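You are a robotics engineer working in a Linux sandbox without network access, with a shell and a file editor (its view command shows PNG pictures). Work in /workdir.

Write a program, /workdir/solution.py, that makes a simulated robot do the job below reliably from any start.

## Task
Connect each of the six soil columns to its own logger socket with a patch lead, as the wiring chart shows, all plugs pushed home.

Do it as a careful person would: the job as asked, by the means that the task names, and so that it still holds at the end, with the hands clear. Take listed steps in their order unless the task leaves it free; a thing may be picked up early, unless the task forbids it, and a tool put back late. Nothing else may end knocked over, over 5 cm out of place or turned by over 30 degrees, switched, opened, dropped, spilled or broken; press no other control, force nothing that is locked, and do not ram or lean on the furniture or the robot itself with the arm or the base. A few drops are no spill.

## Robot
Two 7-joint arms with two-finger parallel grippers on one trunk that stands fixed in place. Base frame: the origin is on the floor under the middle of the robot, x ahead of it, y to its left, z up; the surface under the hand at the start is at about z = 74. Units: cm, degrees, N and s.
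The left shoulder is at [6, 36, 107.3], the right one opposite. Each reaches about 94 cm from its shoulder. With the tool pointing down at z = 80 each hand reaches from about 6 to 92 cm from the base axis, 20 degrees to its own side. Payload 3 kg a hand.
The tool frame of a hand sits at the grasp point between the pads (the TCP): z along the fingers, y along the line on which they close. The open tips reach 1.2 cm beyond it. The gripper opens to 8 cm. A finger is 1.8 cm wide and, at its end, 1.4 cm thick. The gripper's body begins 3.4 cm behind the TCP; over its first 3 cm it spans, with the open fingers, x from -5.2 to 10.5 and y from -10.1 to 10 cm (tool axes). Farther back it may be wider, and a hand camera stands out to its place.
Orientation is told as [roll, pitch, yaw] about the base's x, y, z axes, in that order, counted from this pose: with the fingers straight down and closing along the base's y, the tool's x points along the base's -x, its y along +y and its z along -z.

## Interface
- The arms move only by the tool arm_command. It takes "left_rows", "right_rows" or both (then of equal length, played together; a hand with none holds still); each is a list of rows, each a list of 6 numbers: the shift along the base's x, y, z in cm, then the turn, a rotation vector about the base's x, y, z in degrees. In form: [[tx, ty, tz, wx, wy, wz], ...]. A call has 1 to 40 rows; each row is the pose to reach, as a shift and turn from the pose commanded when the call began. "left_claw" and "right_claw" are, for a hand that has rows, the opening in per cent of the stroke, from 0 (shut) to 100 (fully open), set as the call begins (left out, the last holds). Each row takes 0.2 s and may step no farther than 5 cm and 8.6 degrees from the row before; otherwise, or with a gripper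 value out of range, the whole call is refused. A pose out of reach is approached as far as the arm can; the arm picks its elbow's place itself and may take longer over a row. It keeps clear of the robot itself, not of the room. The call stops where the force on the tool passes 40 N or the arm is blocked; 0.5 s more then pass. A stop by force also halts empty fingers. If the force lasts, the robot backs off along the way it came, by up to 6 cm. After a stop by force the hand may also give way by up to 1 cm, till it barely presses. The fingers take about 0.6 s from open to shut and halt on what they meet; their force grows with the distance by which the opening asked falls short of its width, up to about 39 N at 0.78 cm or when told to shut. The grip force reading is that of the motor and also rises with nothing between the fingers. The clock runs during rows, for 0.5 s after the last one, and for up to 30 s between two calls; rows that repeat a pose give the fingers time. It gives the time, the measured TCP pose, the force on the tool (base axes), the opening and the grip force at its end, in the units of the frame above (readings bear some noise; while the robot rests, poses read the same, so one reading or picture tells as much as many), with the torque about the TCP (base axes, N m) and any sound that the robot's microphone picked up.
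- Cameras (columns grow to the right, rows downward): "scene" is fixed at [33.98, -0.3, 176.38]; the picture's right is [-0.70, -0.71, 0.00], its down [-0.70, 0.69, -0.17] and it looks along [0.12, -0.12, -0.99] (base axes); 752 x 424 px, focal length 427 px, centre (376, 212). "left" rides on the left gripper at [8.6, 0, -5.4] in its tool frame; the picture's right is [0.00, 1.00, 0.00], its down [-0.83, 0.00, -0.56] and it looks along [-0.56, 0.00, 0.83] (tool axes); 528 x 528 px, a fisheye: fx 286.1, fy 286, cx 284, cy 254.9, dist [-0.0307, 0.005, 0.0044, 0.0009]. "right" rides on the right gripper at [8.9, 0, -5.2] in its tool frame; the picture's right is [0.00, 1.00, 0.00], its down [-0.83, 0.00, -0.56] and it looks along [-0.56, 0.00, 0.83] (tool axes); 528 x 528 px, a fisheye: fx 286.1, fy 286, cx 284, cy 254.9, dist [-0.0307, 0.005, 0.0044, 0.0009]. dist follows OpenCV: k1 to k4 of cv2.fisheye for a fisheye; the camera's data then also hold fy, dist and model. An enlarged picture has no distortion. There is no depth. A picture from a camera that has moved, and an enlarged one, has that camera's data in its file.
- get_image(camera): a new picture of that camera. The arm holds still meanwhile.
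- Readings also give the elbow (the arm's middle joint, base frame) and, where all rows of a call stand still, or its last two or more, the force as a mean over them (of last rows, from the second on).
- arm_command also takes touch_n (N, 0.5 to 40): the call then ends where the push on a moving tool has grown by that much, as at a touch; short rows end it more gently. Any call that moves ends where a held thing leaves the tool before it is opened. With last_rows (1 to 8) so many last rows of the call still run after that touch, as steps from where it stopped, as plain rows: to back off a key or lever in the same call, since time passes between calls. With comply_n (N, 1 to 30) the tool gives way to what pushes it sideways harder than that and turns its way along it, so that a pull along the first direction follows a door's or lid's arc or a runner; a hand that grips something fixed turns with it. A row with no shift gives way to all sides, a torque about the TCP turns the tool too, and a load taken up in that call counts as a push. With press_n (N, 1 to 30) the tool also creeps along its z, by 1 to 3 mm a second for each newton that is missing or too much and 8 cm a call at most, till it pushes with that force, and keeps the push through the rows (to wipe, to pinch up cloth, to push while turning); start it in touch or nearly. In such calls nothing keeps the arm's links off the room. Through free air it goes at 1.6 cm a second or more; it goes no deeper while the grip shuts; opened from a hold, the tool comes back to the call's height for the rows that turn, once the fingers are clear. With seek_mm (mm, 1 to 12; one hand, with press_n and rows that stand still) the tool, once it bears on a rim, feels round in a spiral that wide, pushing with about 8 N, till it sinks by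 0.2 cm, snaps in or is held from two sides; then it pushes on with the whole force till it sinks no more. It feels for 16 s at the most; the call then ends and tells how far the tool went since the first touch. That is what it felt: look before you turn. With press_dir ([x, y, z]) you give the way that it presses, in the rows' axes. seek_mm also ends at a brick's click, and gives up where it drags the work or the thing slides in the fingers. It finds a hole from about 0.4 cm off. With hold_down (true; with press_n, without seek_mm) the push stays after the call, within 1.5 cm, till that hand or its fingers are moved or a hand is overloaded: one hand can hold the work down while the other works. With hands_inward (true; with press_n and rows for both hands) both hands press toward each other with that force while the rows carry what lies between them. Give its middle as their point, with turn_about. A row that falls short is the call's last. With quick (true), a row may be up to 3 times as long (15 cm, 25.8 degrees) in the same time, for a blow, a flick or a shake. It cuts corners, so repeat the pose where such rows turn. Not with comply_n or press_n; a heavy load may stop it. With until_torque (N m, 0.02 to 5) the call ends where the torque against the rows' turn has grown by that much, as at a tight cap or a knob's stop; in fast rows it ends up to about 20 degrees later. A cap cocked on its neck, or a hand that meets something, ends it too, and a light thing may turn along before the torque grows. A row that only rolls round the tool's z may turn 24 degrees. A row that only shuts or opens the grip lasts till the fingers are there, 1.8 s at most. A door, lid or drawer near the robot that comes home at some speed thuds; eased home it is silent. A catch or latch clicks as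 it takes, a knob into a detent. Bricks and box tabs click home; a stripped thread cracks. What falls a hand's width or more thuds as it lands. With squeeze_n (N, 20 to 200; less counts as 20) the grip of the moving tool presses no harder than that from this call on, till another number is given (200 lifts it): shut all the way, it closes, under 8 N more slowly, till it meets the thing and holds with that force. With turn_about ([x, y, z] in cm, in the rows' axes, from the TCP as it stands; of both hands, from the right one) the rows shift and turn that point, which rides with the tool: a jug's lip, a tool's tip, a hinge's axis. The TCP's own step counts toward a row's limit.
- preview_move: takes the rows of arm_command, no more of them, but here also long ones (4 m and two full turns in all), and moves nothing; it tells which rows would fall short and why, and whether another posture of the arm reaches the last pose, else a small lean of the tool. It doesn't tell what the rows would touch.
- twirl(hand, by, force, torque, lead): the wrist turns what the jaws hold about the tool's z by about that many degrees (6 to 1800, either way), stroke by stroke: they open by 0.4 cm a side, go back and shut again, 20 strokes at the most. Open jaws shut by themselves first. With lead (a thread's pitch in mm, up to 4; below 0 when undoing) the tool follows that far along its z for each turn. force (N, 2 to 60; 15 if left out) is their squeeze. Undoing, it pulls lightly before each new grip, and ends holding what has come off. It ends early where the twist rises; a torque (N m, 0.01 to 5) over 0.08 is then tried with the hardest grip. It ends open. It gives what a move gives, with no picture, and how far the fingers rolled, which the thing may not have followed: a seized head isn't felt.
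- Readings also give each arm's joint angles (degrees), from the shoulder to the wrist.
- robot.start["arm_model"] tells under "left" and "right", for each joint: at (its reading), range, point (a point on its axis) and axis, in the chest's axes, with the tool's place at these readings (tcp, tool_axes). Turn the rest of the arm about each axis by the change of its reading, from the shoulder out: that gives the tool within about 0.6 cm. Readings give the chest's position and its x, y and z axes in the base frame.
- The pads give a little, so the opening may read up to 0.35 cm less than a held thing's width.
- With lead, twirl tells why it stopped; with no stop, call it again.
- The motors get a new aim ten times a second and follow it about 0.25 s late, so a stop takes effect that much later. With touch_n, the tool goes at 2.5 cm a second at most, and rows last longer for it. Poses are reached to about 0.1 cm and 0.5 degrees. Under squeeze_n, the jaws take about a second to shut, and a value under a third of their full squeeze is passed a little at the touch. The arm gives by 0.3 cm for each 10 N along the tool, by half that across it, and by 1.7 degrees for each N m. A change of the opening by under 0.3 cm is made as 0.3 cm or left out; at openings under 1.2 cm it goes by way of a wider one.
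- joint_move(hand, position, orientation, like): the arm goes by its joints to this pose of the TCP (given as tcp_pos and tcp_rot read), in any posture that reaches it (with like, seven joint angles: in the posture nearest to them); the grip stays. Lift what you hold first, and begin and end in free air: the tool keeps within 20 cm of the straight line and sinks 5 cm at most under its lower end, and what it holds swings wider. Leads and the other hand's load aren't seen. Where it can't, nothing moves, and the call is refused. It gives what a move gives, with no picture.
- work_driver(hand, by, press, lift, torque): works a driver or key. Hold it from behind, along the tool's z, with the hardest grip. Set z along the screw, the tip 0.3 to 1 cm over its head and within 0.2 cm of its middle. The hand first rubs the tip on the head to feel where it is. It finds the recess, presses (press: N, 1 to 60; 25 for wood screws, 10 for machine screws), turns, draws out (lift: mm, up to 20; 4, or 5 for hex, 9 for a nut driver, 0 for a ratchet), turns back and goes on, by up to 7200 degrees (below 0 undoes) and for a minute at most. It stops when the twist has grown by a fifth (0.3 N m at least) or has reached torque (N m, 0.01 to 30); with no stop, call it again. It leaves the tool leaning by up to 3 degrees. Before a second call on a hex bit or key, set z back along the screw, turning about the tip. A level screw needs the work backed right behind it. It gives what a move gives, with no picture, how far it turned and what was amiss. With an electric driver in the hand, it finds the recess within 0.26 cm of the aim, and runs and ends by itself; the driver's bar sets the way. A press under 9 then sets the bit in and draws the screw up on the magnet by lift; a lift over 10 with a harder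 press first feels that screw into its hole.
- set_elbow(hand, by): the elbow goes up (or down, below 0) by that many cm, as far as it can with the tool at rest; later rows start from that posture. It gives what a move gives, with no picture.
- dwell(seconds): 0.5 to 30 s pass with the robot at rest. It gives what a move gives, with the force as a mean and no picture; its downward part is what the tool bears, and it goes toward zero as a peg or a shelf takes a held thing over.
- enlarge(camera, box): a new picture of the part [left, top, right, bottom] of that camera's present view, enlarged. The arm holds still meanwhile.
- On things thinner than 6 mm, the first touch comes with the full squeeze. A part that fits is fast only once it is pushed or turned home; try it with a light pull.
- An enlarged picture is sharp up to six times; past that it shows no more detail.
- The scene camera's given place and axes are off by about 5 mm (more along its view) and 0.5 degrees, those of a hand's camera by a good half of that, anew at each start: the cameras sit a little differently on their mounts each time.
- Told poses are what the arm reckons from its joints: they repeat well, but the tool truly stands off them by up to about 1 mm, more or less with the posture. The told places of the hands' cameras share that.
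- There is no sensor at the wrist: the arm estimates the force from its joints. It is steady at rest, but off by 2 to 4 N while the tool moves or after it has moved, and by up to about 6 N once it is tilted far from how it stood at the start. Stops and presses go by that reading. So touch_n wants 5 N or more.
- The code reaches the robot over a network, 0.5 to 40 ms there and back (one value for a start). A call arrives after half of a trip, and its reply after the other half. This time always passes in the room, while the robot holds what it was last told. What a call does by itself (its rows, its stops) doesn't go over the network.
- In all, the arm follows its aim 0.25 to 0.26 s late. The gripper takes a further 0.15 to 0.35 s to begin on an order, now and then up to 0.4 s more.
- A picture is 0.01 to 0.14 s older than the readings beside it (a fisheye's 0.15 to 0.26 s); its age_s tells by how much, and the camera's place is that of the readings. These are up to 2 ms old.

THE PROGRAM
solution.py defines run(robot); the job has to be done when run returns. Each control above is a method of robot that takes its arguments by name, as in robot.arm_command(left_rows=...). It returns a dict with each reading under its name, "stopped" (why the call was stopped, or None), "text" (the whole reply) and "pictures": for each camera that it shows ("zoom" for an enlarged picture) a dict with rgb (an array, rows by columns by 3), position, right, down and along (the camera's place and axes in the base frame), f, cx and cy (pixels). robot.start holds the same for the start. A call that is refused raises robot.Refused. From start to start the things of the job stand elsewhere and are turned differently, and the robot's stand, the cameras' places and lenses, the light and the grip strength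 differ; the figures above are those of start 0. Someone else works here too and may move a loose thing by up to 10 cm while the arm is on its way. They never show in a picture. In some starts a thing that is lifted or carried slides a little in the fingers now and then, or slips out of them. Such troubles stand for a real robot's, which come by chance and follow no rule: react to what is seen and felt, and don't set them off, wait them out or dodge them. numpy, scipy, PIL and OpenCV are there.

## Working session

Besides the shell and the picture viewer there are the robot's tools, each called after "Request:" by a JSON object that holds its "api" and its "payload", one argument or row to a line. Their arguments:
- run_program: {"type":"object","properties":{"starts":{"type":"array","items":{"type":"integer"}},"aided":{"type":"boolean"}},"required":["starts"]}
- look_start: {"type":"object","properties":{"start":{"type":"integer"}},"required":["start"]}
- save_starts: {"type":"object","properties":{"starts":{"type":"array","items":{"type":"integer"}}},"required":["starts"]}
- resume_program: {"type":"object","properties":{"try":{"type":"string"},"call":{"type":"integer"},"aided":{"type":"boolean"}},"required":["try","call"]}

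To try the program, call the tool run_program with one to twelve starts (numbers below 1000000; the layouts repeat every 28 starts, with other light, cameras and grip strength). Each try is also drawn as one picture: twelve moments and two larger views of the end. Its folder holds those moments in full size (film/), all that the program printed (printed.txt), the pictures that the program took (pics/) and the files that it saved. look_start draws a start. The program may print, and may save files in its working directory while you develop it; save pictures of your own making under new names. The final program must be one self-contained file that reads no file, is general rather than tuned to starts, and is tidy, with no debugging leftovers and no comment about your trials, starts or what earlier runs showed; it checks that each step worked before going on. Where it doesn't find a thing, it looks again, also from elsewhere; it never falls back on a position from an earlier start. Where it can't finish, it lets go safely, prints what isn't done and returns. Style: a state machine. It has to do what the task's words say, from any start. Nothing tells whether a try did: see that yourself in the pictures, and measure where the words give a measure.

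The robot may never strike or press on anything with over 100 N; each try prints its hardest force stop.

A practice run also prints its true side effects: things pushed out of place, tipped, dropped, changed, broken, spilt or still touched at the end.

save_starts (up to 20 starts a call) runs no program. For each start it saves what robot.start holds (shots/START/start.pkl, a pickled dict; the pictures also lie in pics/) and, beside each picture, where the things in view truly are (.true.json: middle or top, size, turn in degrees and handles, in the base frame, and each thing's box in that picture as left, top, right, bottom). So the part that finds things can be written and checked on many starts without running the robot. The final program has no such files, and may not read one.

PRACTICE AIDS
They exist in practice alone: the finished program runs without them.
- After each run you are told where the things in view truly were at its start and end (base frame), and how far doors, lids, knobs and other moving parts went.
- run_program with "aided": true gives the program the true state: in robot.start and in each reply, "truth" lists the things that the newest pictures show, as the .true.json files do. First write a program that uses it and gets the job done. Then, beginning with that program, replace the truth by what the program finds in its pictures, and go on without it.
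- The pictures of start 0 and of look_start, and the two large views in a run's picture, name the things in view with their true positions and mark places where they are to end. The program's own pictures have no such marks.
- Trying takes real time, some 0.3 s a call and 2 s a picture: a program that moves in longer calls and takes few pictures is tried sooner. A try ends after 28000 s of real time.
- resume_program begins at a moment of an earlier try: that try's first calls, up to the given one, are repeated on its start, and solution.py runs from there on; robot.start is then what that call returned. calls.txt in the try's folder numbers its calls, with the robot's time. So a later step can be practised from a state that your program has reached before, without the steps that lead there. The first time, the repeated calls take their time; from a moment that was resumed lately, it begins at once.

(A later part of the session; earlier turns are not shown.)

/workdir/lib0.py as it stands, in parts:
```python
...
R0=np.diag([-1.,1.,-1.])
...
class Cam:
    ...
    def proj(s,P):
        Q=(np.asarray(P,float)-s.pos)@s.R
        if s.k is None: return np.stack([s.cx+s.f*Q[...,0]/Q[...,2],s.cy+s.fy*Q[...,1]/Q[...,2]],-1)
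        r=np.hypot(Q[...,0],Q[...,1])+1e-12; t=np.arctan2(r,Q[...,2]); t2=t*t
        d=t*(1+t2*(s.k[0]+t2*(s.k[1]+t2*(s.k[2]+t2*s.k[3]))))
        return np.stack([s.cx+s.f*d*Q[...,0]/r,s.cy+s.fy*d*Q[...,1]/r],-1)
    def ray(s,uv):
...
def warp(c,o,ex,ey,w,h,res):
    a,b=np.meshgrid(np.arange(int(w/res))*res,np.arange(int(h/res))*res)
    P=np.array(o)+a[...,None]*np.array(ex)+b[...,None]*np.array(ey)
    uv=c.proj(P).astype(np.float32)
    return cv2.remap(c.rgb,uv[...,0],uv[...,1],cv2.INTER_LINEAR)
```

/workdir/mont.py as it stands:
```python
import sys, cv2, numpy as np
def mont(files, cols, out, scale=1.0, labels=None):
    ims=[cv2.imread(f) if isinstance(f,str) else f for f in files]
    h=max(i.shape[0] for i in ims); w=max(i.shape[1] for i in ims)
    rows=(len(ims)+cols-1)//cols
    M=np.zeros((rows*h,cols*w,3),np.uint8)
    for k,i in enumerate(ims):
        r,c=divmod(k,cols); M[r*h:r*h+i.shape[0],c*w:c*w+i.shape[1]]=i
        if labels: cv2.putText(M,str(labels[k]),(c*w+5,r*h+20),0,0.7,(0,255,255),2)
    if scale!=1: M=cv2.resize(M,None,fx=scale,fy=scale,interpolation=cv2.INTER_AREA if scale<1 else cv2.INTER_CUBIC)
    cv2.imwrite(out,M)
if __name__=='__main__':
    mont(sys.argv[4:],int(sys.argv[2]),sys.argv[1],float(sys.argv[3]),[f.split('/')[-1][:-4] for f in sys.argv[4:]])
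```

View /workdir/v/b.png

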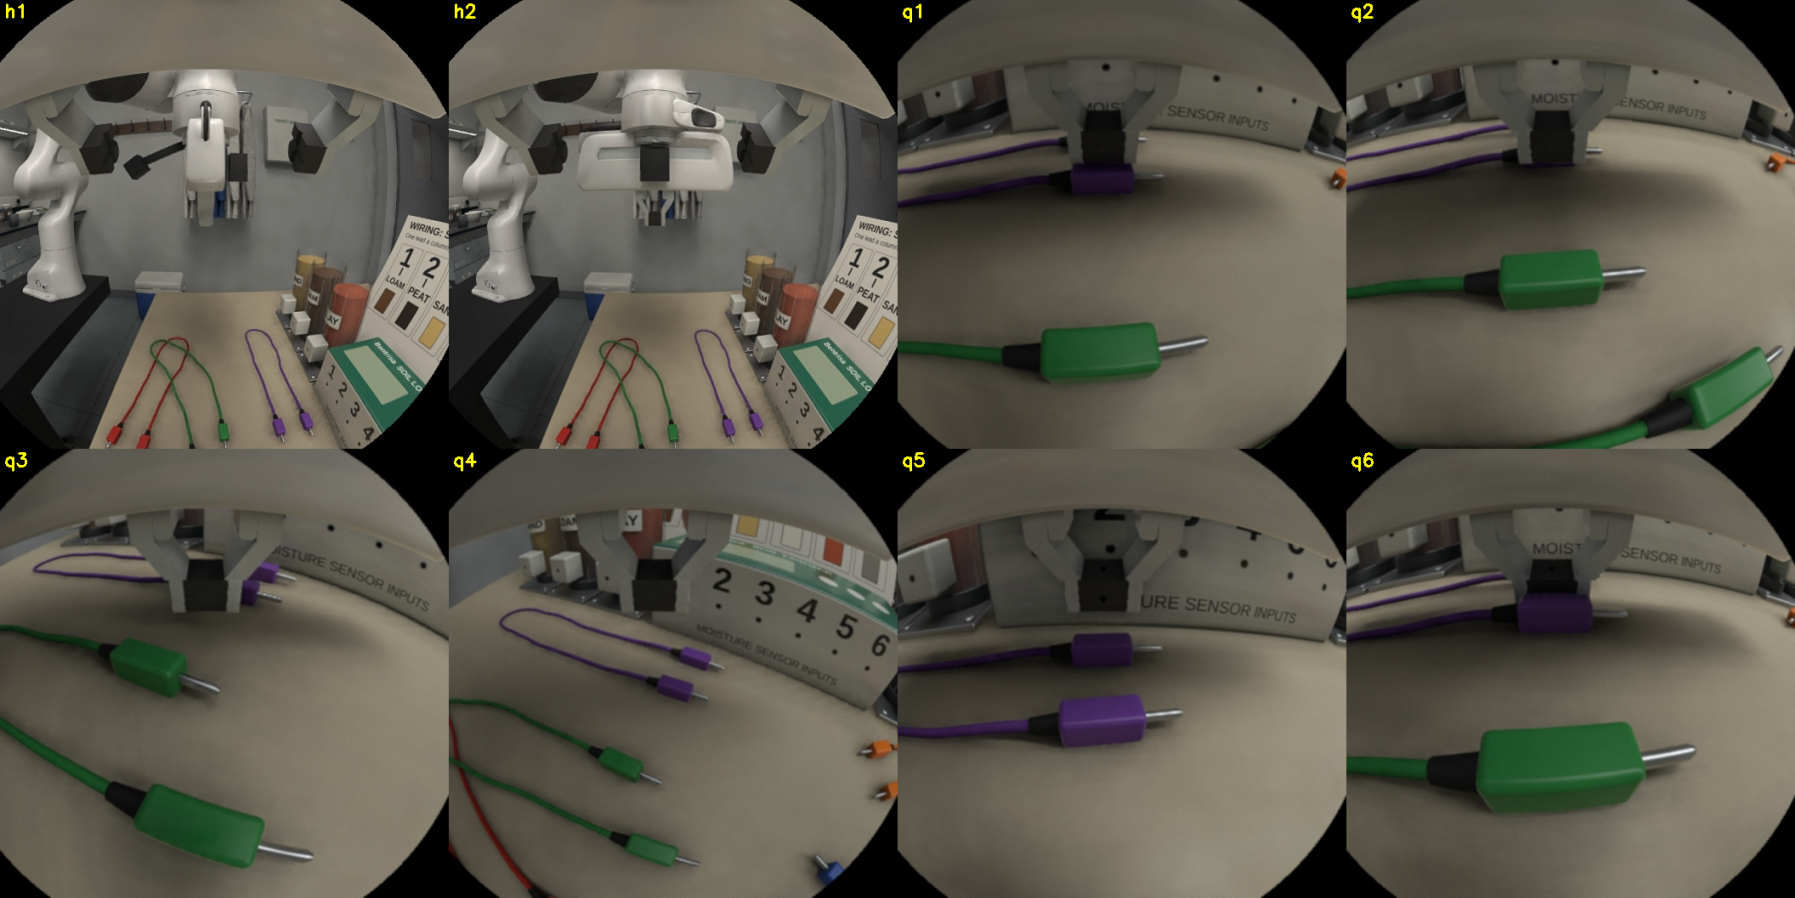

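```bash
cd /workdir; cat > t5.py <<'E'
from lib0 import *
import json
S=pickle.load(open('runs/005_start0/S.pkl','rb'))
for k,v in S.items():
    if 'fing' in k or int(k[-1]) not in (0,1,4,6,7): continue
    c=Cam(v); print(k,np.round(v['rot'].T@(c.pos-v['tcp']),2),np.round(Rot.from_matrix(v['rot'].T@c.R).as_euler('xyz',degrees=True),2))
RIG=pickle.load(open('rig.pkl','rb'))
from collections import defaultdict
A=defaultdict(list); tabs=[]
for i in range(28):
    s=pickle.load(open(f'shots/{i}/start.pkl','rb')); x,y,_=RIG[i]
    for n in ('left','right'):
        c=Cam(s['pictures'][n]); im=warp(c,[x-30,y-35,74],[0,1,0],[1,0,0],70,28,0.3).reshape(-1,3).astype(float); im=im[im.sum(1)>30]; tab=np.median(im,0); tabs.append(tab)
        for t in json.load(open(f'shots/{i}/pics/000_{n}.true.json'))['things']:
            if 'plug' not in t['name']: continue
            u,v=c.proj(t['centre']).round().astype(int)
            if 20<u<508 and 20<v<330 and np.hypot(u-284,v-255)<250: A[t['name'].split()[0]].append(c.rgb[v,u]/tab)
tabs=np.array(tabs); print('table',np.percentile(tabs,[0,50,100],axis=0), np.percentile(tabs/tabs[:,1:2],[0,50,100],axis=0).round(2))
for k,v in A.items():
    v=np.array(v,np.float32); h=cv2.cvtColor(v[None],cv2.COLOR_RGB2HSV)[0]; h[:,0]=(h[:,0]+30)%360-30; print(k,len(v),np.percentile(h,[2,10,50,90,98],axis=0).T.round(2).tolist())
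E
python3 t5.py
```

```text
right_0 [ 8.91  0.08 -5.13] [-34.19  -0.13  90.11]
right_1 [ 8.87  0.08 -5.12] [-3.417e+01 -2.000e-02  9.013e+01]
right_4 [ 8.86  0.08 -5.13] [-3.414e+01 -5.000e-02  9.015e+01]
right_6 [ 8.91  0.11 -5.13] [-34.23  -0.13  90.15]
right_7 [ 8.91  0.07 -5.14] [-3.423e+01 -9.000e-02  9.012e+01]
left_0 [ 8.57 -0.04 -5.4 ] [-3.415e+01 -4.000e-02  9.010e+01]
left_1 [ 8.6  -0.03 -5.42] [-3.420e+01 -5.000e-02  9.016e+01]
left_4 [ 8.53  0.   -5.43] [-34.24  -0.1   90.1 ]
left_6 [ 8.58 -0.04 -5.42] [-34.19  -0.1   90.11]
left_7 [ 8.64 -0.05 -5.43] [-3.415e+01 -8.000e-02  9.009e+01]
table [[107.  104.   83. ]
 [147.  134.  113.5]
 [234.  218.  184. ]] [[0.99 1.   0.78]
 [1.08 1.   0.86]
 [1.23 1.   0.96]]
green 108 [[133.84, 138.67, 142.28, 147.65, 155.71], [0.27, 0.36, 0.55, 0.63, 0.65], [0.51, 0.75, 0.82, 0.93, 1.05]]
purple 112 [[257.05, 258.86, 260.52, 261.83, 263.26], [0.33, 0.48, 0.59, 0.63, 0.64], [0.7, 0.96, 1.06, 1.14, 1.18]]
red 79 [[-13.3, -9.81, -4.46, 0.05, 3.84], [0.26, 0.37, 0.48, 0.69, 0.72], [0.76, 0.91, 1.04, 1.16, 1.24]]
yellow 75 [[48.98, 50.17, 52.02, 53.74, 54.16], [0.34, 0.38, 0.56, 0.68, 0.72], [0.74, 1.12, 1.29, 1.43, 1.46]]
blue 101 [[223.17, 223.56, 225.02, 226.41, 227.05], [0.36, 0.48, 0.65, 0.73, 0.75], [0.66, 0.95, 1.21, 1.38, 1.45]]
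```

```bash
cd /workdir; cat > t6.py <<'E'
from lib0 import *
from mont import *
S=pickle.load(open('runs/005_start0/S.pkl','rb')); H,D=pickle.load(open('ba0.pkl','rb'))
def tcam(v):
    d=D[v['hand']]; c=Cam(v); c.R=v['rot'].T@c.R@Rot.from_rotvec(d[3:],degrees=True).as_matrix(); c.pos=v['rot'].T@(c.pos-v['tcp'])+d[:3]; return c
ims=[]
for h in ('left','right'):
    for g in (50,100):
        v=S[f'{h}_fingz{g}']; c=tcam(v); G=v['gap']/2
        for sg in (-1,1):
            im=warp(c,[0.88,sg*(G+1.6),1.7],[0,-sg,0],[0,0,-1],2.4,4,0.012)[...,::-1].copy(); im=np.clip(im*1.6,0,255).astype(np.uint8)
            for z in np.arange(-2,1.7,0.5): cv2.line(im,(0,int((1.7-z)/.012)),(200,int((1.7-z)/.012)),(0,255,255) if z==0 else (255,0,0))
            for y in np.arange(-.5,1.6,0.5): cv2.line(im,(int((1.6-y)/.012),0),(int((1.6-y)/.012),400),(0,255,255) if y==0 else (255,0,0))
            ims.append(im)
    # triangulate over the openings
mont(ims,8,'v/a.png')
def edge(c,p,q,n=200):
    t=np.linspace(0,1,n)[:,None]; uv=(np.array(p)*(1-t)+np.array(q)*t).astype(np.float32)
    g=cv2.remap(c.rgb.astype(np.float32).mean(2),uv[None,:,0],uv[None,:,1],cv2.INTER_LINEAR)[0]; m=(g[:20].mean()+g[-20:].mean())/2
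    return uv[np.argmin(abs(g-m)+1000*(abs(t[:,0]-.5)>.4))]
for h in ('left','right'):
  for name,dz in (('tipcorner',1.05),('rearfar',None)):
    out=[]
    for g in (50,100):
        v=S[f'{h}_fingz{g}']; c=tcam(v); G=v['gap']/2
        P=(lambda y:[0.88,y,dz]) if dz else (lambda y:[-0.88,y,-0.55-0.0])
        r=[]
        for sg in (-1,1):
            uv=edge(c,c.proj(P(sg*(G+.4))),c.proj(P(sg*(G-.4)))); r.append(c.ray(uv))
        out.append((G,r))
    A=[];b=[]
    for G,r in out:
        for sg,d in zip((-1,1),r): A.append([d[1]/np.hypot(d[0],d[2]),-sg,1]); b.append(sg*G)
    rng,e,y0=np.linalg.lstsq(np.array(A),np.array(b),rcond=None)[0]; d=out[0][1][0]
    print(h,name,'range',round(rng,3),'e',round(e,3),'camy',round(y0,3),'BA',c.pos.round(2),'point',(c.pos+d*rng/np.hypot(d[0],d[2])).round(2))
E
python3 t6.py
```

```text
left tipcorner range 9.362 e -0.125 camy -0.017 BA [ 8.42 -0.06 -5.33] point [ 1.27 -1.91  0.72]
left rearfar range 10.473 e -0.0 camy -0.098 BA [ 8.42 -0.06 -5.33] point [-0.9  -1.96 -0.54]
right tipcorner range 9.644 e -0.038 camy -0.145 BA [ 8.27 -0.12 -5.55] point [ 1.08 -2.14  0.87]
right rearfar range 10.449 e 0.006 camy -0.175 BA [ 8.27 -0.12 -5.55] point [-0.9  -1.95 -0.54]
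```

View /workdir/v/a.png

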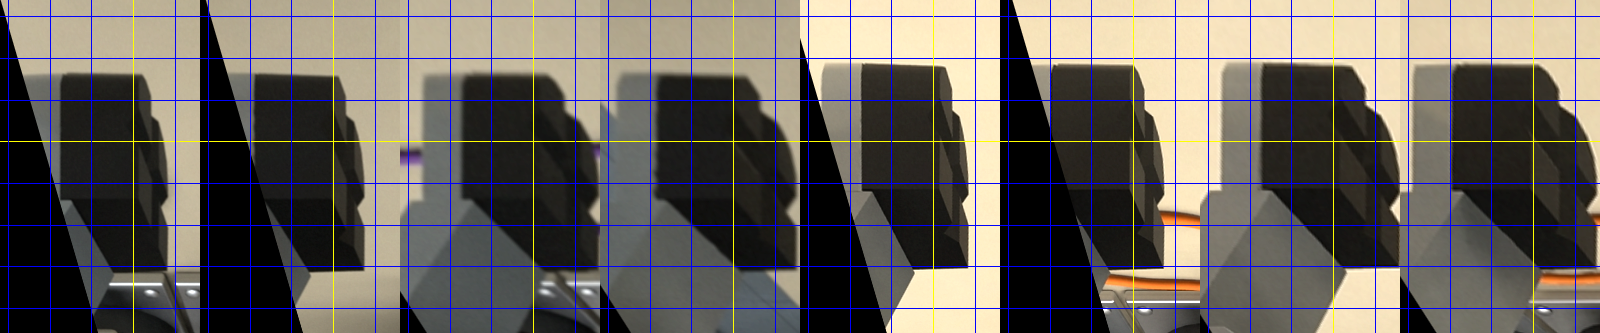

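```bash
cd /workdir; df -h . | tail -1; cat >> t6.py <<'E'
print('--')
for h,dz in (('left',0.06),('right',-0.06)):
    v=S[f'{h}_fingz100']; c=tcam(v); G=v['gap']/2; c.pos=c.pos+np.array([-0.02 if h=='left' else 0.02,-0.03,dz*.8])
    g=c.rgb.astype(np.float32).mean(2)
    for sg in (-1,1):
        out=[]
        for z in (0.75,0.6,0.45,0.2,0,-0.2,-0.4,-0.6,-1.2,-1.4):
            uv=edge(c,c.proj([0.88,sg*(G+.3),z]),c.proj([0.88,sg*(G-1.2),z])); d=c.ray(uv)
            x=np.interp(z,[-0.3,0.85],[-0.88,0.88]); P=c.pos+d*(x-c.pos[0])/d[0]; out.append((round(P[0],2),round(sg*P[1]-G,2),round(P[2],2)))
        a=c.ray(edge(c,c.proj([0.88,sg*(G+.4),0.5]),c.proj([0.88,sg*(G+.4),1.2]))); b=c.ray(edge(c,c.proj([0.88,sg*(G-.4),-1.2]),c.proj([0.88,sg*(G-.4),-1.9])))
        print(h,sg,np.array(out).tolist(),(c.pos+a*(0.88-c.pos[0])/a[0]).round(2),(c.pos+b*(-0.88-c.pos[0])/b[0]).round(2))
S=pickle.load(open('runs/005_start0/S.pkl','rb'))
def cam(v,d):
    c=Cam(v); c.pos=c.pos+v['rot']@d[:3]; c.R=c.R@Rot.from_rotvec(d[3:],degrees=True).as_matrix(); return c
s=pickle.load(open('shots/0/start.pkl','rb'))
S4=pickle.load(open('runs/004_start0/S.pkl','rb'))
def tri(obs):
    A=np.zeros((3,3)); b=np.zeros(3)
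    for c,uv in obs:
        d=c.ray(uv); M=np.eye(3)-np.outer(d,d); A+=M; b+=M@c.pos
    return np.linalg.solve(A,b)
ca=cam(S4['az'],D['right']); cl=Cam(s['pictures']['left']); cr=cam(dict(s['pictures']['right'],rot=R0),D['right']); cd=cam(S4['d'],D['right'])
for n,a,l in (('silt',(190,417),(63,316)),('clay',(233,417),(86,318)),('sand',(323,417),(146,320)),('peat',(370,416),(182,321))):
    print(n,tri([(ca,a),(cl,l)]).round(2))
print('top loam',tri([(cl,(271,278)),(cam(S['left_8'],D['left']),(527-(191-0)/0.8,527-(930-844)/0.8))]))
E
python3 t6.py | sed -n '/--/,$p'
```

```text
/dev/vda        252G  1.6G   80G   2% /
--
left -1 [[0.73, -0.17, 0.87], [0.5, -0.15, 0.9], [0.27, -0.06, 0.92], [-0.11, -0.14, 0.92], [-0.42, 0.0, 0.91], [-0.73, -0.05, 0.89], [-0.88, -0.02, 0.74], [-0.88, -0.03, 0.5], [-0.88, -0.04, -0.25], [-0.88, -0.04, -0.49]] [ 0.88 -4.4   0.85] [-0.88 -4.42 -0.88]
left 1 [[0.73, -0.16, 0.87], [0.5, -0.15, 0.9], [0.27, -0.05, 0.92], [-0.11, -0.13, 0.92], [-0.42, -0.11, 0.91], [-0.73, -0.03, 0.89], [-0.88, -0.01, 0.74], [-0.88, -0.02, 0.5], [-0.88, -0.03, -0.25], [-0.88, -0.03, -0.49]] [0.88 4.4  0.83] [-0.88  4.46 -0.62]
right -1 [[0.73, -0.18, 0.88], [0.5, -0.16, 0.92], [0.27, -0.05, 0.95], [-0.11, -0.13, 0.98], [-0.42, -0.1, 0.98], [-0.73, -0.03, 0.97], [-0.88, -0.01, 0.83], [-0.88, -0.02, 0.59], [-0.88, -0.02, -0.16], [-0.88, -0.03, -0.4]] [ 0.88 -4.4   0.9 ] [-0.88 -4.42 -0.59]
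right 1 [[0.73, -0.15, 0.88], [0.5, -0.12, 0.92], [0.27, -0.0, 0.95], [-0.11, -0.09, 0.98], [-0.42, -0.06, 0.98], [-0.73, 0.01, 0.97], [-0.88, 0.04, 0.83], [-0.88, 0.02, 0.59], [-0.88, 0.02, -0.16], [-0.88, 0.02, -0.4]] [0.88 4.4  0.9 ] [-0.88  4.49 -0.72]
silt [ 85.57 -24.11  84.76]
clay [ 85.21 -17.79  84.78]
sand [84.17 -4.89 84.86]
peat [83.52  1.45 84.98]
top loam [72.83936707 14.5451668  88.25285068]
```

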